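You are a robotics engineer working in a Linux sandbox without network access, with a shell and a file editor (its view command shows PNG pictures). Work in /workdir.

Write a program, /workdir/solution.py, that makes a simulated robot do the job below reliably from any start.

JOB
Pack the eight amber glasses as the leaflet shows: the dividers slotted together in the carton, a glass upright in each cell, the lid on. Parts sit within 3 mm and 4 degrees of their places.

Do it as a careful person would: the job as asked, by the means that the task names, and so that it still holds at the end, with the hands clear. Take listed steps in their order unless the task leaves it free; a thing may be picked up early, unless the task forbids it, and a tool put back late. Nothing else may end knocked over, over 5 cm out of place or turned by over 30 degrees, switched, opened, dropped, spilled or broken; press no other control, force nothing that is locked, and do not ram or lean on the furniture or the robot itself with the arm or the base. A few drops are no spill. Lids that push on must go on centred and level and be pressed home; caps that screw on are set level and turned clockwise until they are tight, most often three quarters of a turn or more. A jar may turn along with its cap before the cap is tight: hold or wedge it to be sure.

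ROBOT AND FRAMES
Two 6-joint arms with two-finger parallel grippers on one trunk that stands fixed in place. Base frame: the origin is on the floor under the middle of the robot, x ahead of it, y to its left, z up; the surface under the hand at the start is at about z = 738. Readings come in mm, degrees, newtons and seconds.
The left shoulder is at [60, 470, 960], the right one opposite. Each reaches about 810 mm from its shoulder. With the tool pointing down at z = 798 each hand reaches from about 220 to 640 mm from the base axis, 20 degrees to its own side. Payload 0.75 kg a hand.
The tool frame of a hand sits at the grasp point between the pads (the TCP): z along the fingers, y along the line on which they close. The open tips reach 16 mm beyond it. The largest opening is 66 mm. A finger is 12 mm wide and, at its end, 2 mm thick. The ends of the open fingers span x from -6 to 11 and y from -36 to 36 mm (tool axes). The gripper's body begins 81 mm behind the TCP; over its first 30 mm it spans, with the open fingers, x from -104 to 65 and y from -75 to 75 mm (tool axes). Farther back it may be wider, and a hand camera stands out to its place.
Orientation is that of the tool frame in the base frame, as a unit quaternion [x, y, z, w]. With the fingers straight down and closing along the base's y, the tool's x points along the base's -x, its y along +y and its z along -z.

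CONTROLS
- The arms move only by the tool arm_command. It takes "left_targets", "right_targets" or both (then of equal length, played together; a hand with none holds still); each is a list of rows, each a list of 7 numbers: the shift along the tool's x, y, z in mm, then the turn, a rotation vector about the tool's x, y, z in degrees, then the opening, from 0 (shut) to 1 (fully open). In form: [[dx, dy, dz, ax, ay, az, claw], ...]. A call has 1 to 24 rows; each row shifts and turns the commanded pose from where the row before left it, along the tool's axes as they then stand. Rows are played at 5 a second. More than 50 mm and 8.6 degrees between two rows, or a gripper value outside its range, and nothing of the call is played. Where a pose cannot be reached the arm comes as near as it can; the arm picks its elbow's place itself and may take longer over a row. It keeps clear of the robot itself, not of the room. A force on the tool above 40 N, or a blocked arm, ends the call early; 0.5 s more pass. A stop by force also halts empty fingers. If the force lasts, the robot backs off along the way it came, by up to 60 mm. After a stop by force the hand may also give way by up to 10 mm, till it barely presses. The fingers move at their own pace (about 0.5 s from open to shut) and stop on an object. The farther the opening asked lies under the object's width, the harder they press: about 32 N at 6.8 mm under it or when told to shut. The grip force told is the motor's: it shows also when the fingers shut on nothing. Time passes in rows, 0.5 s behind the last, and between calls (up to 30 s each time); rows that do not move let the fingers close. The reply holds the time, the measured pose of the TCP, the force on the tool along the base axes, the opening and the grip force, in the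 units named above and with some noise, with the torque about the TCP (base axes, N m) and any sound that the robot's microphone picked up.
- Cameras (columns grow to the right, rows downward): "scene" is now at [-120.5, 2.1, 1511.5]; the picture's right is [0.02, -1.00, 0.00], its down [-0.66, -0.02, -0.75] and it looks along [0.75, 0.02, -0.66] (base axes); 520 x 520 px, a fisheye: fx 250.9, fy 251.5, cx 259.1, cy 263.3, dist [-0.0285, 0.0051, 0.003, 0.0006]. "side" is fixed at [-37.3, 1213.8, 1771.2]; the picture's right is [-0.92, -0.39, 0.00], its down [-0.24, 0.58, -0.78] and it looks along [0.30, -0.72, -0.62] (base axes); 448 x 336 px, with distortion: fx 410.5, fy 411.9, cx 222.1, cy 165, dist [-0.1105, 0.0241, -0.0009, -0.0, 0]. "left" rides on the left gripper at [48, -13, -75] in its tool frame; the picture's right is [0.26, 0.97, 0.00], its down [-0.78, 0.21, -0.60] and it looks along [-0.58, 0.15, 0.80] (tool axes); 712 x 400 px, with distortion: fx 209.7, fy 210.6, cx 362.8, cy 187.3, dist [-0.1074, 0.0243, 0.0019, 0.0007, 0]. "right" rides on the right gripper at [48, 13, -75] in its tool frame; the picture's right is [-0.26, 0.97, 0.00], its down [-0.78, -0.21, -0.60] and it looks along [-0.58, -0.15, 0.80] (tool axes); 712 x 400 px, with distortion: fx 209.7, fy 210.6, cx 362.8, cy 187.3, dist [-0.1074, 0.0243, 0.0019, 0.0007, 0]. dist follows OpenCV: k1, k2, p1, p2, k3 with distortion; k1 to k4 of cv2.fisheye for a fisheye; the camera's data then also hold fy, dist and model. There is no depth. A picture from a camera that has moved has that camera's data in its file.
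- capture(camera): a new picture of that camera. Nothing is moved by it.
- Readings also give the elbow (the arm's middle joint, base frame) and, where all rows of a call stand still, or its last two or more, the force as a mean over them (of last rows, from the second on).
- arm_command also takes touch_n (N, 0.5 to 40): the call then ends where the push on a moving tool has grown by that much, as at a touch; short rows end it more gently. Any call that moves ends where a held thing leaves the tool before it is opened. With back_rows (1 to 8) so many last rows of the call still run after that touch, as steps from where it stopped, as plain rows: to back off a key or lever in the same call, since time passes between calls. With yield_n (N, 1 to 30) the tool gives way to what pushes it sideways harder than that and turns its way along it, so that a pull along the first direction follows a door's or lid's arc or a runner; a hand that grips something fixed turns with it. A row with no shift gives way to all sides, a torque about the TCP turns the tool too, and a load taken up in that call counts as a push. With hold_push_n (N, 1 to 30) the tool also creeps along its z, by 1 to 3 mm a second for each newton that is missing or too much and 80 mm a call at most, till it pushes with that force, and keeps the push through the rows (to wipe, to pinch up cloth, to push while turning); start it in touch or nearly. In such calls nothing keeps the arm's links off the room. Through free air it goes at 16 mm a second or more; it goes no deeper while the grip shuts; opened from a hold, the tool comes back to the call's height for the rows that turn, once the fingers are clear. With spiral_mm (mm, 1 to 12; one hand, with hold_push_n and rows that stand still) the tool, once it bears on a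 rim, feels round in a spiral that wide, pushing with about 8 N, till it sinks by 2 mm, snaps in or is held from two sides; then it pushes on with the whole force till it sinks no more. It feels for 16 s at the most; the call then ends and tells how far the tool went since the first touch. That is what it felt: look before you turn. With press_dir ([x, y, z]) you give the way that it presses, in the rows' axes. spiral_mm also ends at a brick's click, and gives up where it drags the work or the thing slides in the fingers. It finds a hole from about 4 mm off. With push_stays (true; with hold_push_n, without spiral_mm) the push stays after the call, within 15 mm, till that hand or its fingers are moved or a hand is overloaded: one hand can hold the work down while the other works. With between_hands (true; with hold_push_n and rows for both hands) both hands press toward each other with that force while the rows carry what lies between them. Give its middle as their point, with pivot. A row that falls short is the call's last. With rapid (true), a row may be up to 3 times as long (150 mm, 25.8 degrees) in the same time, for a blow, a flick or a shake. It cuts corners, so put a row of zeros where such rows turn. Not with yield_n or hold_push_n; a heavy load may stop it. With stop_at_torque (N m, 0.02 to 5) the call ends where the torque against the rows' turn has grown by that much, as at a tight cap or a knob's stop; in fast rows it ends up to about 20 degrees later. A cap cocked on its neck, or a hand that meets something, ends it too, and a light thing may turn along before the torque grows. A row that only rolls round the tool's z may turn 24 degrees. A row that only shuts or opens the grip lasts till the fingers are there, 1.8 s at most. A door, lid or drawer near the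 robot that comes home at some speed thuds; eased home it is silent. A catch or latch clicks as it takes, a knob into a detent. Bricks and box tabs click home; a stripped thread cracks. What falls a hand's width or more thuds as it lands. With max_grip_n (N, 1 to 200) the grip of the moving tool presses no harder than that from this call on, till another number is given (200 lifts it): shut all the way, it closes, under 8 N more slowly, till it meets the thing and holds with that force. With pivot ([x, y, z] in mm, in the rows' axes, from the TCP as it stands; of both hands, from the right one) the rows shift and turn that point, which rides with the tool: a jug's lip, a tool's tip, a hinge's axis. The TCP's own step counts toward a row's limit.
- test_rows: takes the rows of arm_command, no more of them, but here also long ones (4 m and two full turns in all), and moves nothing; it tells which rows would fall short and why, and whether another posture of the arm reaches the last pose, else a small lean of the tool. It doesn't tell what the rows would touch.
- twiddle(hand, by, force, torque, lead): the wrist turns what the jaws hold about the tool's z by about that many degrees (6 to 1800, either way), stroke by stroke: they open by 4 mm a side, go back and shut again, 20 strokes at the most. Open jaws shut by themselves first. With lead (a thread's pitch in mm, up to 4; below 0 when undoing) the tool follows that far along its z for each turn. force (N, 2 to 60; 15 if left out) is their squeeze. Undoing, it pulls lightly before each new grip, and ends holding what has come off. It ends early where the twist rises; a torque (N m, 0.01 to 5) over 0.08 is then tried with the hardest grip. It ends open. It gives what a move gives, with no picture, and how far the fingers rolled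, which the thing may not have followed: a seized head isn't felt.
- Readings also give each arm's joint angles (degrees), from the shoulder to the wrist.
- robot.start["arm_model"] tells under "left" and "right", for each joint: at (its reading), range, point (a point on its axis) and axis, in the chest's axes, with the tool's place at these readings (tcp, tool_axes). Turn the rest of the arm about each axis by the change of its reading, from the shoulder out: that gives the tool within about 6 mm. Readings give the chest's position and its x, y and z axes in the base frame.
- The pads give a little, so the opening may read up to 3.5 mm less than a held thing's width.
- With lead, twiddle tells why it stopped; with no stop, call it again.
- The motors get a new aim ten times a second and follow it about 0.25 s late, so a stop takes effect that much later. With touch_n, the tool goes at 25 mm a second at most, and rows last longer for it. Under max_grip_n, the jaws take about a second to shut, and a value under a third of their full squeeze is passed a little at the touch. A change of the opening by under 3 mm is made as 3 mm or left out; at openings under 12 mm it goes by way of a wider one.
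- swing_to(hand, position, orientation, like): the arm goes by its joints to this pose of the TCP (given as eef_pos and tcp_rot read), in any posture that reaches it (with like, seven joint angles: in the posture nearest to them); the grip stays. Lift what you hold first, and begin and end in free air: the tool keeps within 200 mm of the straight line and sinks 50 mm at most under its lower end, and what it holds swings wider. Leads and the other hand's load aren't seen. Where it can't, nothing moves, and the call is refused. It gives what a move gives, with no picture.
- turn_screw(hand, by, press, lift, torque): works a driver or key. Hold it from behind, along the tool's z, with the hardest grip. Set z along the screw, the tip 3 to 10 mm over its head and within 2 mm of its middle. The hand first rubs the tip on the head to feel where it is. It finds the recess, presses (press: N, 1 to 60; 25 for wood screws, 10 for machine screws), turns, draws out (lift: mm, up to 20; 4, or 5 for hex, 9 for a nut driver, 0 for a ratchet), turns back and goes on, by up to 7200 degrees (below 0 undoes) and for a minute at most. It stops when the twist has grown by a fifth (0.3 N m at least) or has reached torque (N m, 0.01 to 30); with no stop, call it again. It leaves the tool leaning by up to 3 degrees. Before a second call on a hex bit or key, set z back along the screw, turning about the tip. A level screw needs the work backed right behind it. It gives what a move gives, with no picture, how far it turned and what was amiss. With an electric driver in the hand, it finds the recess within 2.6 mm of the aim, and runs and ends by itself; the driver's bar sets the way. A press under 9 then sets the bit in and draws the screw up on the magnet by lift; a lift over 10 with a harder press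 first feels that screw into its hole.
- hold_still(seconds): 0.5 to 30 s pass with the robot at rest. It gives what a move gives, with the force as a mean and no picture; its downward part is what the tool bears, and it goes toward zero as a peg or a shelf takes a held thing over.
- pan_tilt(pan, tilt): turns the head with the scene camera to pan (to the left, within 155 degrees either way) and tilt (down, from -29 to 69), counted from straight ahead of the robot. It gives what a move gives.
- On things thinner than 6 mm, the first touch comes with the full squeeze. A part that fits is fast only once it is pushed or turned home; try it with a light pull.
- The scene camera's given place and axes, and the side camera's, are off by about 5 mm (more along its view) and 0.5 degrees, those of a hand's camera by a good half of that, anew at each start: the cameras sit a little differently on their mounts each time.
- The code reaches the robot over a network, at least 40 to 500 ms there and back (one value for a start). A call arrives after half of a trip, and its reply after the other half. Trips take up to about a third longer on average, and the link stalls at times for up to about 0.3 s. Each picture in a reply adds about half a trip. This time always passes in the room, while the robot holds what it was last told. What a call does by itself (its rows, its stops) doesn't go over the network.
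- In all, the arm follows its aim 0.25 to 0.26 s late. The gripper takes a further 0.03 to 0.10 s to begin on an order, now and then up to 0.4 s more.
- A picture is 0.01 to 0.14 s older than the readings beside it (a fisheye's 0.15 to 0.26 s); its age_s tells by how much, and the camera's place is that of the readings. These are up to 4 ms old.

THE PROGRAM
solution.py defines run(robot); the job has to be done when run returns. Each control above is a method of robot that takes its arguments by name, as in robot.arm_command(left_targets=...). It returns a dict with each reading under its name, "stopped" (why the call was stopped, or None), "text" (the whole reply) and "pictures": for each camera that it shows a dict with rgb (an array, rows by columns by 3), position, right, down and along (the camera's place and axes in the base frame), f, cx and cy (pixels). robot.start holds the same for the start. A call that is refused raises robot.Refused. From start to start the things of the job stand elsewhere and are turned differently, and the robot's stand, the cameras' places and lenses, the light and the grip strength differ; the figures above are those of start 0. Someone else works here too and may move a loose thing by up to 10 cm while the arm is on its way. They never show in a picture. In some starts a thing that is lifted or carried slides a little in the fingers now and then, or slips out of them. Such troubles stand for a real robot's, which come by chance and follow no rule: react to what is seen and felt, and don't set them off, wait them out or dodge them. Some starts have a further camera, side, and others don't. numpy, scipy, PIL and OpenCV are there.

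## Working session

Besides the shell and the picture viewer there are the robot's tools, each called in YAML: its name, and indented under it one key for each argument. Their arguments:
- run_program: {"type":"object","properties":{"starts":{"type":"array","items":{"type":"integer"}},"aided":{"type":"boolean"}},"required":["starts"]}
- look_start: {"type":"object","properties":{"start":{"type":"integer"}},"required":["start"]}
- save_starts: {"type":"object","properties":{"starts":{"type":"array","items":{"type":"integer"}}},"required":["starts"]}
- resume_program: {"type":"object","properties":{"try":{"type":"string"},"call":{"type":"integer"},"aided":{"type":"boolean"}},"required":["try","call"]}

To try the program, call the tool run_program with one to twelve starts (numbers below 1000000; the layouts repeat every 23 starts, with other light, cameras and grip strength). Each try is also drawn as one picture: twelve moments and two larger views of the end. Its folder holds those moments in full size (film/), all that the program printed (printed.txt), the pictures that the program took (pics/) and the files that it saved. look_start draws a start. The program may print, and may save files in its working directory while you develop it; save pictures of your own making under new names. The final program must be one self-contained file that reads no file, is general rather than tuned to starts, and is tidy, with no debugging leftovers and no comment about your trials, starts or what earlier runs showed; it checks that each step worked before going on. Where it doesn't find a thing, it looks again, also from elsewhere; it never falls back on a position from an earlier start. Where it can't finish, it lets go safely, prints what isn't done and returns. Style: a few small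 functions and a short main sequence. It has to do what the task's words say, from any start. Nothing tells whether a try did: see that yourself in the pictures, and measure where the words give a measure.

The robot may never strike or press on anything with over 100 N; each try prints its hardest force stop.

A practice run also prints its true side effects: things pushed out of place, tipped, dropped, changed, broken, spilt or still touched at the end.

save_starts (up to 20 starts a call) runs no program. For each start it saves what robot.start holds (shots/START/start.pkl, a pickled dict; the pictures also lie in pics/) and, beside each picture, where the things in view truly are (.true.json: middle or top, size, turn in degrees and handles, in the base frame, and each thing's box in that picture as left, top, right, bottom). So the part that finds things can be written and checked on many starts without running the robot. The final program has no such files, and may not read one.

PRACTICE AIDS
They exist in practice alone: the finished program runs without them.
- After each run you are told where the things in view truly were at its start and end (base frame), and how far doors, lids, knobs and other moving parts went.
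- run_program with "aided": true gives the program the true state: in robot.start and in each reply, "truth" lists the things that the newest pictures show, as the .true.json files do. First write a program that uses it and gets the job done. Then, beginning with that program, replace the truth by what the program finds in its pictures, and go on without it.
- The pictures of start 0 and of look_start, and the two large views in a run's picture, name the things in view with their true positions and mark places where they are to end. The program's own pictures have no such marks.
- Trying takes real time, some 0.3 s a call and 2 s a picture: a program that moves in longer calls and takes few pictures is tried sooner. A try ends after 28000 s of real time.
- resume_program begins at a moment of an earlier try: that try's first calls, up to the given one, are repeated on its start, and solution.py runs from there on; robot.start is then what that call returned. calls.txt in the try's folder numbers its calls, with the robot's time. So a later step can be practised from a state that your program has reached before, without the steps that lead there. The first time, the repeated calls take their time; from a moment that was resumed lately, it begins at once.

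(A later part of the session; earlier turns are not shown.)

```bash
cd /workdir && cat src/d*.py src/e*.py
```

```text
# ---------------------------------------------------------------- pictures

TABLE_HEIGHT = 740.0
TABLE_X, TABLE_Y = (225, 860), (-740, 560)      # the part of the table that is searched
SEEN = 0.17                                     # the share of its edges by which a thing counts as seen

Fit = namedtuple("Fit", "support evidence pose information")


def warmth(rgb, brightness=0.0):
    """High on card and amber glass, about zero on the table."""
    return (rgb[..., 0] - rgb[..., 2]) / (np.maximum(rgb.sum(-1), brightness) + 20)


def ramp(value, low, high):
    return np.clip((value - low) / (high - low), 0, 1)


def agreement(tone, other, colour, other_colour):
    """How well the colours beside an edge suit the surfaces that should be there."""
    tone, other = tone[:, None], other[:, None]
    card = (tone == TOP) | (tone == WALL)
    behind = warmth(other_colour, colour.sum(-1))
    warmer = ramp(warmth(colour) - behind, 0.01, 0.08) * (1 - 0.6 * ramp(behind, 0.1, 0.2))
    brighter = colour.sum(-1) > other_colour.sum(-1)
    fit = np.where(card, ramp(warmth(colour), 0.03, 0.12), 1.0)
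    fit *= np.where((card | (tone == AMBER)) & (other == BACK), warmer, 1.0)
    fit *= np.where(((tone == TOP) | (tone == AMBER)) & (other == WALL) & ~brighter, 0.3, 1.0)
    return fit * ~((tone == ROBOT) & brighter)


def climb(A, offsets, weights, share, start, widths, tries):
    """The most likely pose, in units of its spread, given the edges found beside each model point."""
    Z = start + np.random.default_rng(0).normal(size=(tries, 6)) * (np.arange(tries) > 0)[:, None]
    outer = (A[:, :, None] * A[:, None, :]).reshape(-1, 36)
    for width in widths:
        for _ in range(3):
            miss = offsets - ((Z - start) @ A.T)[..., None]
            hit = weights * np.exp(-0.5 * (miss / width) ** 2)
            miss = np.take_along_axis(miss, hit.argmax(2)[..., None], 2)[..., 0]
            hit = hit.max(2)
            W = share * hit / (hit + 0.15) / width ** 2
            H = (W @ outer).reshape(-1, 6, 6) + np.eye(6)
            Z = Z + np.linalg.solve(H, ((W * miss) @ A - Z)[..., None])[..., 0]
        best = np.argsort(0.5 * (Z ** 2).sum(1) - hit @ share)[:max(1, len(Z) // 3)]
        Z = Z[best]
    return Z[0], hit[best[0]], H[best[0]] - np.eye(6)


def camera_pose(picture):
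    axes = np.array([picture["right"], picture["down"], picture["along"]]).T
    return pose(picture["position"], rot(rotvec(axes)))


class Camera(Frame):
    """A camera on its mount. Its colours are balanced so that the table is grey."""

    def __init__(self, belief, parent, picture, sigma):
        mount = inv(parent.pose()) @ camera_pose(picture) if parent else camera_pose(picture)
        super().__init__(belief, parent, mount, sigma)
        self.gains = np.ones(3)
        view = View(picture, self)
        table = apply(inv(self.pose()), grid(range(*TABLE_X, 10), range(*TABLE_Y, 10), TABLE_HEIGHT))
        colours = view.image.reshape(-1, 3)[view.lookup(table[view.covers(table)])]
        colours = colours[colours.sum(1) > 0.6 * np.percentile(view.image.sum(2), 85)]
        if len(colours) > 30:
            grey = colours[np.argsort(warmth(colours))[len(colours) // 6:len(colours) // 2]].mean(0)
            self.gains = grey.mean() / grey


class View:
    """One picture, and the matching of known shapes in it."""

    def __init__(self, picture, camera):
        self.lens, self.camera, self.belief = picture, camera, camera.belief
        self.image = (picture["rgb"] * camera.gains).astype(np.float32)

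    def project(self, points):
        lens, k = self.lens, self.lens["dist"]
        depth = np.maximum(points[..., 2], 1e-3)
        x, y = points[..., 0] / depth, points[..., 1] / depth
        r2 = x * x + y * y + 1e-12
        if lens["model"] == "fisheye":
            angle = np.arctan(np.sqrt(r2))
            scale = angle * np.polyval([*k[::-1], 1], angle ** 2) / np.sqrt(r2)
            u, v = x * scale, y * scale
        else:
            scale = np.polyval([k[4], k[1], k[0], 1], r2)
            u = x * scale + 2 * k[2] * x * y + k[3] * (r2 + 2 * x * x)
            v = y * scale + 2 * k[3] * x * y + k[2] * (r2 + 2 * y * y)
        return np.stack([lens["f"] * u + lens["cx"], lens["fy"] * v + lens["cy"]], -1)

    def covers(self, points):
        pixels = self.project(points)
        return (points[..., 2] > norm(points[..., :2], axis=-1) / 2.0) & np.all(
            (pixels > 4) & (pixels < np.array(self.image.shape[1::-1]) - 5), axis=-1)

    def lookup(self, points):
        """The number of the pixel that shows each point, or 0."""
        return (self.project(points).clip(0, 1e4).round() @ [1, self.image.shape[1]] * self.covers(points)).astype(int)

    def colours(self, pixels):
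        return cv2.remap(self.image, pixels.astype(np.float32), None, cv2.INTER_LINEAR,
                         borderMode=cv2.BORDER_REPLICATE)

    def scene(self):
        return {frame: frame.seen_from(self.camera) for frame in self.belief.frames if frame.shape and frame.known()}

    def cast(self, scene, rays):
        """How far along each ray the first known surface lies, and its tone."""
        up = self.camera.pose()[2, :3]
        depth, tones = np.full(len(rays), np.inf), np.full(len(rays), BACK)
        units = rays / norm(rays, axis=1)[:, None]
        for frame, T in scene.items():
            middle = apply(T, frame.shape.middle)
            near = np.flatnonzero(middle @ middle - (units @ middle) ** 2 < frame.shape.radius ** 2)
            for t, normals, tone in frame.shape.cast(inv(T)[:3, 3], rays[near] @ T[:3, :3]) if len(near) else ():
                first = t < depth[near]
                depth[near[first]] = t[first]
                tones[near[first]] = np.where((tone == WALL) & (normals[first] @ (up @ T[:3, :3]) > 0.5), TOP, tone)
        return depth, tones

    def outline(self, scene, thing, spacing):
        """Visible edge points: pixel, normal, its derivative by the pose, length, tones on both sides."""
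        T = scene[thing]
        local, directions = thing.shape.edges(inv(T)[:3, 3])
        points = apply(T, local)
        pixels = self.project(points)
        slope = np.stack([self.project(points + 0.1 * axis) - pixels for axis in np.eye(3)], 2) / 0.1
        tangents = np.einsum("nij,nj->ni", slope, directions @ T[:3, :3].T)
        lengths = norm(tangents, axis=1) + 1e-9
        normals = tangents[:, ::-1] * [1, -1] / lengths[:, None]
        lengths = lengths * thing.shape.step * self.covers(points)
        keep = np.diff(np.cumsum(lengths) // spacing, prepend=0) > 0
        local, points, pixels, slope, normals = (a[keep] for a in (local, points, pixels, slope, normals))
        aside = np.einsum("nij,nj->ni", np.linalg.pinv(slope), normals)
        depth, tones = self.cast(scene, np.vstack([points + aside * px for px in (0, -1.2, 1.2, -5, 5)]))
        tones = tones.reshape(5, -1)
        seen = depth[:len(points)] > 1
        if ROBOT not in thing.shape.tones:
            seen &= np.all(tones != ROBOT, axis=0)
        push = np.einsum("ni,nij->nj", normals, slope) @ T[:3, :3]
        return [a[seen] for a in (pixels, normals, np.c_[push, np.cross(local, push)],
                                  np.maximum(lengths[keep], spacing), tones[1], tones[2])]

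    def crossings(self, pixels, normals, before, after, reach):
        """The clearest edges within reach along each normal: their offsets and weights."""
        steps = np.arange(-reach - 4, reach + 4.1, 0.5)
        line = pixels[:, None] + steps[:, None] * normals[:, None]
        strips = [self.colours(line + i * normals[:, None, ::-1] * [-1, 1]) for i in range(-2, 3)]
        colours, slope = np.tensordot([np.ones(5) / 5, np.arange(-2, 3) / 10], strips, 1)
        change = 2 * norm(gaussian_filter1d(colours, 1.4, axis=1, order=1), axis=2)
        skew = norm(gaussian_filter1d(slope, 1.4, axis=1), axis=2) / (change + 1e-6)
        low, high = np.roll(colours, 3, 1), np.roll(colours, -3, 1)
        left, right = np.roll(change, 1, 1), np.roll(change, -1, 1)
        weights = ((change > left) & (change >= right) & (np.abs(steps) <= reach)) * change ** 2 / (change ** 2 + 40)
        weights *= ramp(skew, 0.55, 0.2) * agreement(before, after, low, high) * agreement(after, before, high, low)
        offsets = steps + 0.25 * (left - right) / np.minimum(left + right - 2 * change, -1e-6)
        best = np.argsort(-weights, 1)[:, :3 + reach // 8]
        return np.take_along_axis(offsets, best, 1), np.take_along_axis(weights, best, 1)

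    def match(self, thing):
        """Fits a thing's edges. The support is the share of them found, in the direction that has the least."""
        expected, G = self.belief.relation(self.camera, thing)
        L = np.linalg.cholesky(G @ self.belief.P @ G.T + spread(0.15, 0.05) ** 2)
        scene, z = self.scene(), np.zeros(6)
        for stage, spacing in enumerate((5, 3, 3)):
            scene[thing] = expected @ twist(L @ z)
            pixels, normals, J, lengths, before, after = self.outline(scene, thing, spacing)
            if len(pixels) < 6:
                return Fit(0.0, 0.0, expected, None)
            doubt = np.percentile(norm(J @ L, axis=1), 80)
            reach = int(np.clip(doubt * (3, 0.6, 0)[stage] + 4, 4, 60))
            widths = np.geomspace(max(1.3, reach / 5), max(0.9, reach / 20), 4 - stage)
            share = lengths / 3 * np.where(before == after, 0.3, 1.0)
            offsets, weights = self.crossings(pixels, normals, before, after, reach)
            z, hit, H = climb(J @ L, offsets, weights, share, z, widths, 1 if stage == 2 else 2 * reach)
        shift = J[:, :3] / norm(J[:, :3], axis=1)[:, None]
        mean, ballast = hit @ share / share.sum(), 0.04 * share.sum() * np.eye(3)
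        support = eigh((shift.T * share * hit) @ shift + mean * ballast, (shift.T * share) @ shift + ballast)[0][0]
        H = H + 1e-3 * np.eye(6)
        measured = expected @ twist(L @ (z + np.linalg.solve(H + 0.5 * np.eye(6), z)))
        noise = L @ np.linalg.inv(H) @ L.T * (1 + share.sum() / 60) + spread(0.1, 0.03) ** 2
        self.trace = pixels, hit  #DEV
        evidence = np.log(4 * np.sqrt(abs(support * mean)) + 0.1) / (1 + 20 / share.sum())
        return Fit(support, evidence, measured, np.linalg.inv(noise))

    def find(self, thing):
        """Updates the belief from a thing's edges, if they are there."""
        fit = self.match(thing)
        if fit.support > SEEN:
            self.belief.fuse(self.camera, thing, fit.pose, fit.information)
        return fit

    def bare(self, points):
        """The share of these points of the base frame at which plain table shows."""
        points = apply(inv(self.camera.pose()), points)
        points = points[self.covers(points) & (self.cast(self.scene(), points)[1] != ROBOT)]
        colours = self.image.reshape(-1, 3)[self.lookup(points)]
        colours = colours[colours.sum(1) > 0.5 * np.percentile(self.image.sum(2), 85)]
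        return np.sum(warmth(colours) < 0.05) / (len(colours) + 10)

    def guesses(self, shape, rests):
        """Poses of a shape that cover warm pixels which no known thing explains, the best first."""
        warm = ramp(warmth(cv2.GaussianBlur(self.image, (0, 0), 0.7)), 0.04, 0.16)
        fresh = warm.copy()
        for frame, T in self.scene().items():
            points = apply(T, frame.shape.points)
            if ROBOT not in frame.shape.tones and self.covers(points).any():
                pixels = self.project(points[self.covers(points)]).round().astype(np.int32)
                cv2.fillConvexPoly(fresh, cv2.convexHull(pixels), 0)
        likely = cv2.dilate(fresh, np.ones((5, 5))).ravel() > 0.3
        warm, fresh, eye = warm.ravel(), fresh.ravel(), inv(self.camera.pose())
        warm[0] = fresh[0] = likely[0] = 0
        step, found = 2 + shape.radius / 25, []
        shifts = grid(np.arange(*TABLE_X, step), np.arange(*TABLE_Y, step))
        for rest in rests:
            inner, outer = (apply(rest, shape.samples(outward)) for outward in (-3, 8))
            near = shifts[likely[self.lookup(apply(eye, shifts + inner.mean(0)))]][:, None]
            near = near[fresh[self.lookup(apply(eye, near + inner[::13]))].mean(1) > 0.3]
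            inner, outer = (self.lookup(apply(eye, near + points)) for points in (inner, outer))
            scores = (warm[inner] + 0.5 * fresh[inner] - 0.7 * warm[outer]).mean(1)
            found += [(scores[i], pose(near[i, 0]) @ rest) for i in np.argsort(-scores)[:1000 // len(rests)]]
        return sorted(found, key=lambda guess: -guess[0])
# ---------------------------------------------------------------- arms

UPPER_ARM, FOREARM, HAND = np.array([59.55, 0, 300.0]), 300.0, 199.8
FULL_OPENING, CARRYING_HEIGHT = 66.0, 185.0
PAD = np.array([3.4, 0, 15.0])                               # the middle of the fingertips, in the tool's axes
LOWEST = np.array([-100, -28, 28, -150, 16, -165]) * DEG     # the joints' working range
HIGHEST = np.array([100, 66, 161, 150, 118, 165]) * DEG
RESERVE = np.array([5, 3.5, 5, 5, 8, 3]) * DEG               # how much farther they go if nothing else will do
SAG = np.array([0, -0.75, -0.45, 0, 0, 0]) * DEG             # how far the command has to lead each soft joint
FRICTION = np.array([14, 54, 40, 10, 15, 11]) / 100 * DEG    # and how much more in the way that it turns
RUN_UP = np.array([35, -90, -55, 30, 145, 30]) / 100 * DEG
PLATFORM_EDGE = grid([205], range(-700, 700, 10), 840)       # the front of the robot's own body


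class Trouble(Exception):
    """A step did not go as planned."""


def forward(q):
    """Poses of the upper arm, the forearm and the tool, from the shoulder."""
    upper = rot_z(q[0]) @ rot_y(q[1])
    fore = upper @ rot_y(q[2])
    tool = fore @ rot_z(q[3]) @ rot_y(q[4]) @ rot_z(q[5])
    elbow = upper @ UPPER_ARM
    return pose(R=upper), pose(elbow, fore), pose(elbow + FOREARM * fore[:, 2] + HAND * tool[:, 2], tool)


def backward(T):
    """Joint angles for a tool pose; the elbow comes out straight where it is too far."""
    wrist = T[:3, 3] - HAND * T[:3, 2]
    upper, crook = norm(UPPER_ARM), np.arctan2(UPPER_ARM[0], UPPER_ARM[2])
    bend = np.arccos(np.clip((wrist @ wrist - upper ** 2 - FOREARM ** 2) / (2 * upper * FOREARM), -1, 1))
    shoulder = (np.arctan2(norm(wrist[:2]), wrist[2]) - crook
                - np.arctan2(FOREARM * np.sin(bend), upper + FOREARM * np.cos(bend)))
    M = (rot_z(bearing(wrist)) @ rot_y(shoulder + bend + crook)).T @ T[:3, :3]
    return np.array([bearing(wrist), shoulder, bend + crook,
                     bearing(M[:, 2]), lean(M), np.arctan2(M[2, 1], -M[2, 0])])


def grasp(point, degrees):
    """The tool with its fingertips at a point, slanted from straight down toward +x."""
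    return pose(point, rot_y(-degrees * DEG) @ DOWN) @ pose(-PAD)


class Joints(Frame):
    """The tool on its shoulder. Its corrections are the joints' offsets and their sag."""

    def __init__(self, belief, shoulder):
        super().__init__(belief, shoulder, None, np.diag([0.8, 1.2, 1.2, 2.5, 2.5, 2.5, 0.5, 0.5, 0.5]) * DEG)
        self.read = np.zeros(6)

    def error(self, q):
        x = self.belief.x[self.index]
        upper, fore, hand = np.sin([q[1] + 0.2, q[1] + q[2], q[1] + q[2] + q[4] * np.cos(q[3])])
        return x[:6] + [0, x[6] * (upper + 0.6 * fore), x[7] * fore, 0, x[8] * hand, 0]

    def local(self):
        return forward(self.read + self.error(self.read))[2]


class Arm:
    """One arm with its gripper and camera. Goals are true tool poses in the base frame."""

    def __init__(self, robot, belief, side):
        self.robot, self.side, self.sign = robot, side, 1 if side == "right" else -1
        self.shoulder = np.add(robot.start["chest position"], robot.start["arm_model"][side]["point"][1])
        self.base = Frame(belief, None, pose(self.shoulder), spread(1.0, 0.2))
        self.joints = Joints(belief, self.base)
        flange = Frame(belief, self.joints, pose(), spread(1.5, 0.4))
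        self.tool = Frame(belief, flange, pose(), spread(0.4, 0.1), robot_shape(
            box(22, 75, -105, -81), box(25, 25, -215, -105), box(45, 36, -150, -104, -60),
            box(13, 12, -100, -77, 53, 13 * self.sign)))
        self.links = [Frame(belief, self.base, pose(), shape=robot_shape(solid))
                      for solid in (box(55, 35, 0, 325, 30), box(28, 35, -25, 325))]
        self.fingers = [Frame(belief, self.tool, pose(), shape=finger_shape(s)) for s in (1, -1)]
        self.slack, self.opening = np.zeros(6), FULL_OPENING
        self.note(robot.start)
        self.restart()
        self.camera = Camera(belief, self.tool, robot.start["pictures"][side], spread([2.2, 2.2, 4], 0.3))
        view = View(robot.start["pictures"][side], self.camera)
        for finger in self.fingers[::-self.sign]:
            if view.match(finger).support > 0.7:
                view.find(finger)

    def note(self, reply):
        """Takes in the readings, refining the rounded joint angles by the tool's pose."""
        self.width = reply[self.side + "_width"]
        self.reading = pose(reply[self.side + "_eef_pos"],
                            Rotation.from_quat(reply[self.side + "_tcp_rot"]).as_matrix())
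        q = np.delete(reply[self.side + "_joint angles"], 2) * DEG * [self.sign, 1, 1, self.sign, 1, self.sign]
        tool = forward(q)[2]
        turn = rot(rotvec(self.reading[:3, :3] @ tool[:3, :3].T) / 2)
        self.joints.read = backward(pose(self.reading[:3, 3] - self.shoulder, turn @ tool[:3, :3]))
        for link, T in zip(self.links, forward(q)):
            link.anchor = T
        for finger, s in zip(self.fingers, (1, -1)):
            finger.anchor = pose([0, s * self.width / 2, 0])

    def restart(self):
        """Takes the measured pose for the commanded one, as at the start and after a stop."""
        self.command, self.aim, self.trim = self.reading, self.joints.read, pose()

    def nominal(self, q):
        return pose(self.shoulder) @ forward(q)[2]

    def angles(self, goal):
        q = backward(inv(self.base.pose()) @ goal @ inv(self.tool.parent.local() @ self.tool.local()))
        return q - self.joints.error(q - self.joints.error(q))

    def margin(self, goal):
        """How far the joints stay within their working range at a goal; -1 uses up their reserve."""
        q = backward(pose(-self.shoulder) @ goal)
        x, _, z = apply(goal, [0, 0, -HAND]) - PLATFORM_EDGE[0]
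        return min(*np.minimum(q - LOWEST, HIGHEST - q) / RESERVE, max(x - 65, z - 125) / 8)

    def clearance(self, goal, opening, obstacles, table):
        """The gap between the gripper at a goal and the nearest of some points; none if it meets the table."""
        points = apply(inv(goal), obstacles)
        points = np.vstack([points[norm(points - [0, 0, -90], axis=1) < 150], [0, 0, 100]])
        parts = [(self.tool.shape, 0, 3)] + [(f.shape, s * opening / 2, 0) for f, s in zip(self.fingers, (1, -1))]
        if any(apply(goal, shape.vertices + [0, y, 0])[:, 2].min() < table + 3 + 2 * pad for shape, y, pad in parts):
            return 0.0
        return min(shape.distance(points - [0, y, 0]).min() - pad for shape, y, pad in parts)

    def sweep(self, a, b):
        """Poses from a to b at even steps of the joints, which keeps these within their range."""
        first, last = (backward(pose(-self.shoulder) @ T) for T in (a, b))
        steps = np.linspace(first, last, 2 + int(np.abs(last - first).max() / (15 * DEG)))
        return [a] + [self.nominal(q) for q in steps[1:-1]] + [b]

    def play(self, commands, **options):
        rows = []
        for command in commands:
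            for T in between(self.command, command, 48):
                step = untwist(inv(self.command) @ T)
                rows.append(np.r_[step[:3], step[3:] / DEG, self.opening / FULL_OPENING].tolist())
                self.command = T
        for first in range(0, len(rows), 24):
            reply = self.robot.arm_command(**{self.side + "_targets": rows[first:first + 24]}, **options)
            self.note(reply)
            if reply["stopped"] or "out of reach" in reply["text"]:
                self.restart()
                raise Trouble(f"the {self.side} arm was stopped: {reply['stopped'] or 'out of reach'}")

    def lead(self, aim):
        """The command that brings the joints from the last aim to this one, against their weight and friction."""
        self.slack, self.aim = np.clip(self.slack + aim - self.aim, -0.15 * DEG, 0.15 * DEG), aim
        load = [1, 0.3 + np.sin(aim[1] + 0.2) + 0.6 * np.sin(aim[1] + aim[2]), 1, 1, 1, 1]
        return self.trim @ self.nominal(aim + load * (SAG + FRICTION * np.sign(self.slack)))

    def move(self, *goals, step=35.0, free=True):
        """Goes through the goals in straight lines. If it ends in free air, its error trims the next commands."""
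        start = self.tool.pose()
        commands = [self.lead(self.angles(T)) for a, b in zip((start,) + goals, goals) for T in between(a, b, step)]
        gone = untwist(inv(start) @ goals[-1])
        keep = np.exp(-norm(gone[:3]) / 400 - norm(gone[3:]))
        self.tool.loosen(spread(0.5, 0.12) * np.sqrt(1 - keep ** 2), keep)
        self.play(commands + commands[-1:])
        if free:
            reached = self.nominal(self.joints.read)
            shift, turn = untwist(inv(reached) @ self.nominal(self.aim)).reshape(2, 3)
            self.trim = self.trim @ reached @ pose(shift * ramp(norm(shift), -2, 4), rot(0.4 * turn)) @ inv(reached)

    def settle(self, goal, point, within):
        """Lowers a point that rides with the tool onto its place, if need be again, with a run-up in every joint."""
        q, path = self.angles(goal), [raised(goal, 5), goal]
        run_up = goal @ inv(self.nominal(q)) @ self.nominal(q + RUN_UP)
        told = []  #DEV
        for goals in [path] + 5 * [[run_up, run_up, *path]]:
            self.move(*goals, step=3)
            told += [(apply(self.tool.pose(), point) - apply(goal, point)).round(1)]  #DEV
            if norm((apply(self.tool.pose(), point) - apply(goal, point)) * [1, 1, 0.4]) < within:
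                break
        log("  settle", *told)  #DEV

    def grip(self, opening, **options):
        self.opening = opening
        self.play([self.command] * 2, **options)

    def holds(self, width):
        return abs(self.width - width) < min(0.6 * width, 3.3)

    def look(self):
        return View(self.robot.capture(camera=self.side)["pictures"][self.side], self.camera)
```

```bash
cd /workdir && cat src/f*.py src/g*.py
```

```text
# ---------------------------------------------------------------- the things on the table

ON_ITS_SIDE = pose([-GLASS_HEIGHT / 2, 0, GLASS_FOOT - 0.5], rot_y(87.7 * DEG))
UPTURNED = pose([0, 0, GLASS_HEIGHT], DOWN)
FACE_DOWN = pose([0, 0, 2], rot([90 * DEG, 0, 0]))


def resting_poses(thing, fallen):
    """The ways in which a thing may rest on the table."""
    if thing.shape is GLASS:
        return [pose()] + fallen * [UPTURNED, *(flat(0, 0, yaw * DEG) @ ON_ITS_SIDE for yaw in range(0, 360, 15))]
    rest = FACE_DOWN if thing.shape in (LONG, SHORT) else pose()
    turns = np.arange(-90, 90 if thing.shape in (CARTON, LID) else 270, 6) * DEG
    return [flat(0, 0, bearing(thing.pose()[:, 0]) + turn) @ rest for turn in turns]


def sliding(thing, shift):
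    """The spread of a thing that has slid on what bears it, or between the pads that hold it."""
    axes, middle, size = inv(thing.local()), thing.shape.middle, thing.shape.radius
    if thing.parent.shape and ROBOT in thing.parent.shape.tones:
        sigma = spread([1, 0.25, 1], [0.3, min(1.2, 120 / size), 0.3], axes @ pose(PAD))
    elif thing.parent.shape is BLOCK:
        sigma = spread([1, 0.1, 0.02], [0.25, 0, 40 / size], pose(middle))
    elif thing.parent.shape is CARTON and thing.shape in (LONG, SHORT):
        sigma = spread([0.1, 0.5, 0.02], [0.04, 0, 40 / size], pose(middle))
    else:
        sigma = spread([1, 1, 0.02], [0, 0, 50 / size], pose(middle, axes[:3, :3]))
    sigma[5] *= thing.shape is not GLASS
    return shift * sigma


class Bench:
    """The robot, the things of the job, and the ways of looking for them."""

    def __init__(self, robot):
        self.robot, self.belief, self.head = robot, Belief(), None
        self.arms = [Arm(robot, self.belief, side) for side in ("right", "left")]
        self.table = Frame(self.belief, None, pose([0, 0, TABLE_HEIGHT]), spread([0, 0, 9], 0))
        self.things = [Frame(self.belief, self.table, pose(), spread(0, 0), shape)
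                       for shape in [CARTON, LID, BLOCK, LONG] + 3 * [SHORT] + 8 * [GLASS]]
        self.carton, self.lid, self.rack = self.things[:3]
        self.dividers, self.glasses = self.things[3:7], self.things[7:]
        for thing in self.things:
            thing.lost = True
        for divider, (_, place) in zip(self.dividers, RACKED):
            divider.attach(self.rack, spread([1.5, 0.5, 0.3], [1.5, 0.1, 0.4]), place)
        robot.pan_tilt(pan=0, tilt=50)

    def aloft(self, T, height=CARRYING_HEIGHT):
        return raised(T, max(0, self.table.pose()[2, 3] + height - apply(T, PAD)[2]))

    def travel(self, arm, goal):
        arm.move(*map(self.aloft, arm.sweep(self.aloft(arm.tool.pose()), self.aloft(goal))), goal)

    def park(self, arm):
        home = pose(arm.shoulder + [220, 20 * arm.sign, 110], DOWN)
        if norm((arm.tool.pose() - home)[:3, 3]) > 30:
            self.travel(arm, home)

    def obstacles(self, but):
        return np.vstack([PLATFORM_EDGE] + [apply(thing.pose(), thing.shape.points[::2]) for thing in self.things
                                            if thing.known() and but not in thing.chain()])

    def follow(self, views, thing):
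        """Measures a thing, weighing whether it has stayed or slid; true if it is seen."""
        belief, outcomes = self.belief, []
        before = belief.x, belief.P
        was = thing.local()  #DEV
        for slid, order in [(False, views)] + [(True, order) for order in itertools.permutations(views)]:
            belief.x, belief.P = map(np.copy, before)
            thing.loosen(sliding(thing, 6 * slid))
            fits = [view.find(thing) for view in order]
            seen = max(fit.support for fit in fits) > SEEN * (1 + slid)
            outcomes.append((seen, sum(fit.evidence - 0.17 * slid for fit in fits), belief.x, belief.P))
            outcomes[-1][2].flags.writeable = True; self.notes[id(belief.x)] = "SLID " * slid + "/".join(f"{f.support * 100:.0f}" for f in fits)  #DEV
        seen, _, belief.x, belief.P = max(outcomes, key=lambda outcome: outcome[:2])
        self.told += [f"{name(thing)} {self.notes[id(belief.x)]} e" + ",".join(f"{o[1] * 100:.0f}" for o in outcomes) + f" {six(inv(was) @ thing.local())}" * (thing is not self.carton or "SLID" in self.notes[id(belief.x)])]  #DEV
        if not seen:
            belief.x, belief.P = before
        return seen

    def measure(self, views, wanted):
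        """Measures what is near the hand cameras, and gives those of the wanted things that are not seen."""
        missing = set()
        self.told, self.notes = [], {}  #DEV
        for thing in filter(Frame.known, self.things):
            if thing not in wanted:
                for view in views:
                    if norm(thing.seen_from(view.camera)[:3, 3]) < 150 + 2.5 * thing.shape.radius:
                        view.find(thing)
                        self.told += [f"{name(thing)[0]}{view.last.support * 100:.0f}"]  #DEV
            elif not self.follow(views, thing):
                missing.add(thing)
        log(" see", *self.told)  #DEV
        return missing

    def report(self, missing):
        for thing in missing - set(self.in_hand()):
            thing.lost = thing.parent not in missing
        if missing:
            raise Trouble("a part is not where it should be")

    def look(self, arms, *wanted):
        """Measures things with the hand cameras. What sits in the rack or the carton may be hidden."""
        missing = self.measure([arm.look() for arm in arms], wanted)
        self.report(missing.difference(self.rack.contents(), self.carton.contents()))

    def locate(self, thing, view, fallen=True):
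        """Searches a picture for a thing that stands or lies on the table."""
        members = [thing] + thing.contents()
        shape = group_shape(*[(m.shape, m.seen_from(thing)) for m in members]) if thing is self.rack else thing.shape
        table, last_seen, tried = self.table.pose(), thing.pose(), []

        def alike(a, b):
            return norm(apply(a, shape.middle) - apply(b, shape.middle)) < 0.6 * shape.radius and (
                thing in (self.carton, self.lid) or norm(untwist(inv(a) @ b)[3:]) < 35 * DEG)

        def assume(T):
            thing.attach(self.table, spread(0.2, 0), inv(table) @ T)
            thing.loosen(sliding(thing, 10))

        thing.lost = True
        for score, T in view.guesses(shape, [table @ rest for rest in resting_poses(thing, fallen)]):
            if score > 0.7 and len(tried) < 4 and not any(alike(T, other) for _, other in tried):
                assume(T)
                support = np.average([view.match(m).support for m in members], 0, [m.shape.radius for m in members])
                tried.append((score + support, T))
        score, T = max(tried, key=lambda guess: guess[0], default=(0, None))
        log("locate", name(thing), [round(float(t[0]), 2) for t in tried], six(T) if tried else "")  #DEV
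        found = score > (1.0 if thing is self.rack else 1.3)
        assume(T if found else last_seen)
        thing.lost = not found
        for member in found * members:
            view.find(member)

    def review(self):
        """Looks over the table, and searches for whatever is no longer where it was."""
        picture, first = self.robot.capture(camera="scene")["pictures"]["scene"], self.head is None
        self.head = self.head or Camera(self.belief, None, picture, spread([5, 5, 8], 0.5))
        view = View(picture, self.head)
        for thing in self.table.contents():
            if view.bare(apply(thing.pose(), thing.shape.samples(-8))) > (0.6 if thing.shape is GLASS else 0.3):
                log("gone", name(thing), six(thing.pose()))  #DEV
                thing.lost = True
            else:
                view.find(thing)
        lost = {thing: thing.pose() for thing in self.things if thing.lost}
        for thing in lost:
            self.locate(thing, view, fallen=not first)
        for thing, last_seen in lost.items():
            if thing.lost or thing.shape is GLASS and not first:
                self.search(thing, [last_seen] if thing.lost else [thing.pose(), last_seen])

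    def lookout(self, arm, place, swing):
        """A tool pose from which the hand's camera overlooks a place."""
        aim = flat(*place[:2], bearing(place - arm.shoulder) + swing * DEG, self.table.pose()[2, 3])
        poses = [aim @ grasp([-back, 0, 195], tilt) for back, tilt in (
            (110, 5), (70, 0), (140, 20), (200, 35), (20, 0), (260, 40), (340, 45), (420, 50))]
        return max(poses, key=lambda T: min(arm.margin(T), 0))

    def peer(self, thing, place, swing):
        """Searches round one place with a hand camera; true if the thing is found."""
        arm, other = sorted(self.arms, key=lambda a: (bool(self.load(a)), norm(a.shoulder - place)))
        T, thing.lost = self.lookout(arm, place, swing), True
        if arm.margin(T) > 0:
            self.park(other)
            self.travel(arm, T)
            view = arm.look()
            self.measure([view], [])
            self.locate(thing, view)
        return not thing.lost

    def search(self, thing, likely):
        """Looks for a thing at its likely poses, then all over the table, and takes a second look at what it finds."""
        likely = [apply(T, thing.shape.middle) for T in likely]
        places = sorted(grid([380, 620], [-450, -150, 100, 350]), key=lambda place: norm((place - likely[-1])[:2]))
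        for place in likely + places:
            if self.peer(thing, place, 15) and self.peer(thing, apply(thing.pose(), thing.shape.middle), 0):
                break

    def complete(self):
        return not any(thing.lost for thing in self.things)

    def in_hand(self):
        return list(filter(None, map(self.load, self.arms)))

    def load(self, arm):
        return next((thing for thing in self.things if thing.parent is arm.tool and not thing.lost), None)
# ---------------------------------------------------------------- planning

TOLERANCE = 2.2         # a part that is seen farther than this from its seat is corrected

# For each kind of part: the grips, and in how many turns about its axis they fit; the reading and the openings
# of the fingers and their force; the heights at which it is checked on its way in, the sideways error allowed
# above the carton and in it, and how far it is pressed at the end.
Handling = namedtuple("Handling", "grips turns width opening release force stops play press")
HANDLING = {
    CARTON: Handling([grasp([x, y, 44], tilt) for x in (-80, -40, 0) for y in (-60.6, 60.6) for tilt in (0, 15, 30)],
                     turns=2, width=3, opening=26, release=26, force=32, stops=(), play=(3, 3), press=2),
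    LONG: Handling([grasp([-28, 0, 38], tilt) for tilt in range(0, 50, 5)],
                   turns=2, width=3, opening=22, release=22, force=32, stops=(62, 47, 12), play=(1.3, 1.5), press=1.5),
    SHORT: Handling([grasp([-17, 0, 38], tilt) for tilt in range(0, 50, 5)],
                    turns=2, width=3, opening=22, release=22, force=32, stops=(61, 47, 16), play=(1, 9), press=2),
    GLASS: Handling([grasp([0, 0, 65], tilt) for tilt in (0, 10, 20, 28, 36, 44, 50, 55)]
                    + [grasp([-4, 0, 70], tilt) for tilt in (55, 58, 61, 64)],
                    turns=36, width=41, opening=66, release=52, force=20, stops=(64, 12), play=(2.5, 1), press=1.5),
    LID: Handling([grasp([0, 0, 77], tilt) for tilt in range(0, 50, 5)],
                  turns=2, width=15, opening=50, release=50, force=32, stops=(41, 20), play=(1.2, 9), press=8),
}
LYING_GLASS = HANDLING[GLASS]._replace(
    grips=[grasp([0, 0, 48], tilt) @ flat(0, 0, roll) for tilt in range(29, 150, 5) for roll in (0, np.pi)],
    width=40, opening=56, force=26)


class Carry(namedtuple("Carry", "cost arm thing how grip base seat")):
    """An arm takes a thing by a grip and brings it to a seat on a base."""

    def goal(self, height):
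        return raised(self.base.pose() @ self.seat @ inv(self.thing.local()), height)

    def offset(self):
        """How the thing is shifted and turned from its seat, in the axes of the base."""
        return pose(-self.seat[:3, 3]) @ self.thing.seen_from(self.base) @ pose(R=self.seat[:3, :3].T)

    def settle(self, height, within):
        self.arm.settle(self.goal(height), self.thing.local()[:3, 3], within)


def slant(grip):
    return np.pi - lean(grip)


def lying(thing):
    return thing.shape is GLASS and lean(thing.pose()) > 45 * DEG


def effort(bench, arm, T, opening, obstacles):
    """How awkward a tool pose is; infinite if it is out of reach or touches something."""
    if arm.margin(T) < -1 or arm.margin(bench.aloft(T)) < -1:
        return np.inf
    gap = arm.clearance(T, opening, obstacles, bench.table.pose()[2, 3])
    q, margin = backward(pose(-arm.shoulder) @ T), min(arm.margin(T), arm.margin(bench.aloft(T)))
    strain = 1 / (1 + 2.5 * margin) if margin > 0 else 1 - 8 * margin
    return 8 / min(gap, 25) + strain + 0.1 * (q[3] ** 2 + q[5] ** 2) + 3 * T[2, 1] ** 2 if gap > 1.5 else np.inf


def plan_carries(bench, thing, base, seats):
    """The easiest carry of a thing to each of the seats that it can be brought to."""
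    how, obstacles = LYING_GLASS if lying(thing) else HANDLING[thing.shape], bench.obstacles(thing)

    def approaches(arm, grip, T, opening):
        turns = [(effort(bench, arm, T @ flat(0, 0, turn) @ grip, opening, obstacles), turn)
                 for turn in np.arange(how.turns) * 2 * np.pi / how.turns]
        return [option for option in sorted(turns)[:1] if option[0] < np.inf]

    holds = [(arm, inv(thing.local()), 0, 0) for arm in bench.arms if bench.load(arm) is thing] or [
        (arm, grip, *start) for arm in bench.arms for grip in how.grips
        for start in approaches(arm, grip, thing.pose(), how.opening)]
    for seat in seats:
        carries = [Carry(a + b + 2 * slant(grip) ** 2, arm, thing, how, flat(0, 0, first) @ grip, base,
                         seat @ flat(0, 0, second - first))
                   for arm, grip, a, first in holds for b, second in approaches(arm, grip, base.pose() @ seat, how.release)]
        if carries:
            yield min(carries, key=lambda carry: carry.cost)


def plan_set_down(bench, things, keep_free=np.zeros((0, 3))):
    """Carries to a free spot of the table that is easy to reach: upright if that can be done, else laid handily."""
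    def remoteness(T):
        return norm(T[:2, 3] - [350, 170]) / 150

    spots = sorted(map(pose, grid(range(280, 640, 35), range(-560, 300, 35))), key=remoteness)
    for thing in things:
        taken = np.vstack([bench.obstacles(thing), keep_free])[:, :2]
        room = norm(thing.shape.vertices[:, :2], axis=1).max() + 40 + 25 * lying(thing)
        upright = [T for T in spots if norm(taken - T[:2, 3], axis=1).min() > room
                   and (lying(thing) or norm((T - thing.pose())[:2, 3]) > 40)]
        handy = [T @ flat(0, 0, yaw * DEG) @ ON_ITS_SIDE for T in upright for yaw in (0, 60, -60)
                 if lying(thing) and any(norm((T[:3, 3] - arm.shoulder)[:2]) < 460 for arm in bench.arms)]
        for seats in (upright, handy):
            carries = itertools.islice(plan_carries(bench, thing, bench.table, seats), 30)
            yield from sorted(carries, key=lambda carry: carry.cost + remoteness(carry.seat))


def best_carton_place(bench):
    """Where both arms can work in the carton with the least ado, and the glasses that stand there."""
    right, left = (arm.shoulder[:2] for arm in bench.arms)
    fixed = np.vstack([apply(thing.pose(), thing.shape.points[::6]) for thing in bench.things[1:7]])
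    fixed, glasses = fixed * [1, 1, 0], [glass.pose()[:3, 3] * [1, 1, 0] for glass in bench.glasses]

    def gaps(T, points):
        return norm(np.maximum(np.abs(apply(inv(T), points)[:, :2]) - CARTON.vertices.max(0)[:2], 0), axis=1)

    def strain(T):
        return (max(0, norm(T[:2, 3] - right) - 480) / 45) ** 2 + (max(0, norm(T[:2, 3] - left) - 560) / 110) ** 2

    options = [] if bench.in_hand() else [(strain(bench.carton.pose()) - 2, None, [])]
    for x, y, yaw in itertools.product(range(300, 480, 15), range(-180, 60, 15), range(0, 180, 15)):
        T = flat(x, y, yaw * DEG)
        if apply(T, CARTON.vertices)[:, 0].min() > 240 and gaps(T, fixed).min() > 35:
            in_the_way = list(itertools.compress(bench.glasses, gaps(T, glasses) < 48))
            options.append((strain(T) + 0.8 * len(in_the_way), T, in_the_way))
    return min(options, key=lambda option: option[0])[1:]


def watching_pose(bench, arm, carry):
    """Where the free hand's camera sees a part over its seat from the side, clear of the other arm."""
    target, options = carry.base.pose() @ carry.seat, []
    busy = apply(bench.aloft(carry.goal(0)), [[0, 0, -90], [0, 0, -HAND]])
    for swing, tilt in itertools.product((0, -18, 18, -36, 36, -54, 54), (45, 40, 35, 30, 20)):
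        T = flat(*target[:2, 3], bearing(target[:3, 3] - arm.shoulder) + swing * DEG) @ grasp([-205, 0, 0], tilt)
        T = bench.aloft(T)
        room = norm(busy - apply(T, [0, 0, -60]), axis=1).min()
        facing = abs(target[:3, 1] @ T[:3, 2]) / np.sin(tilt * DEG) if carry.thing in bench.dividers else 0
        wrist = apply(T, [0, 0, -HAND]) - arm.shoulder
        if arm.margin(T) > 0 and wrist[1] * arm.sign > -30:
            options.append((min(room, 290) / 50 + min(facing, 0.7) * 2 + tilt / 40 - abs(swing) / 100, T))
    if not options:
        raise Trouble("the other hand cannot watch the carton")
    return max(options, key=lambda option: option[0])[1]
```

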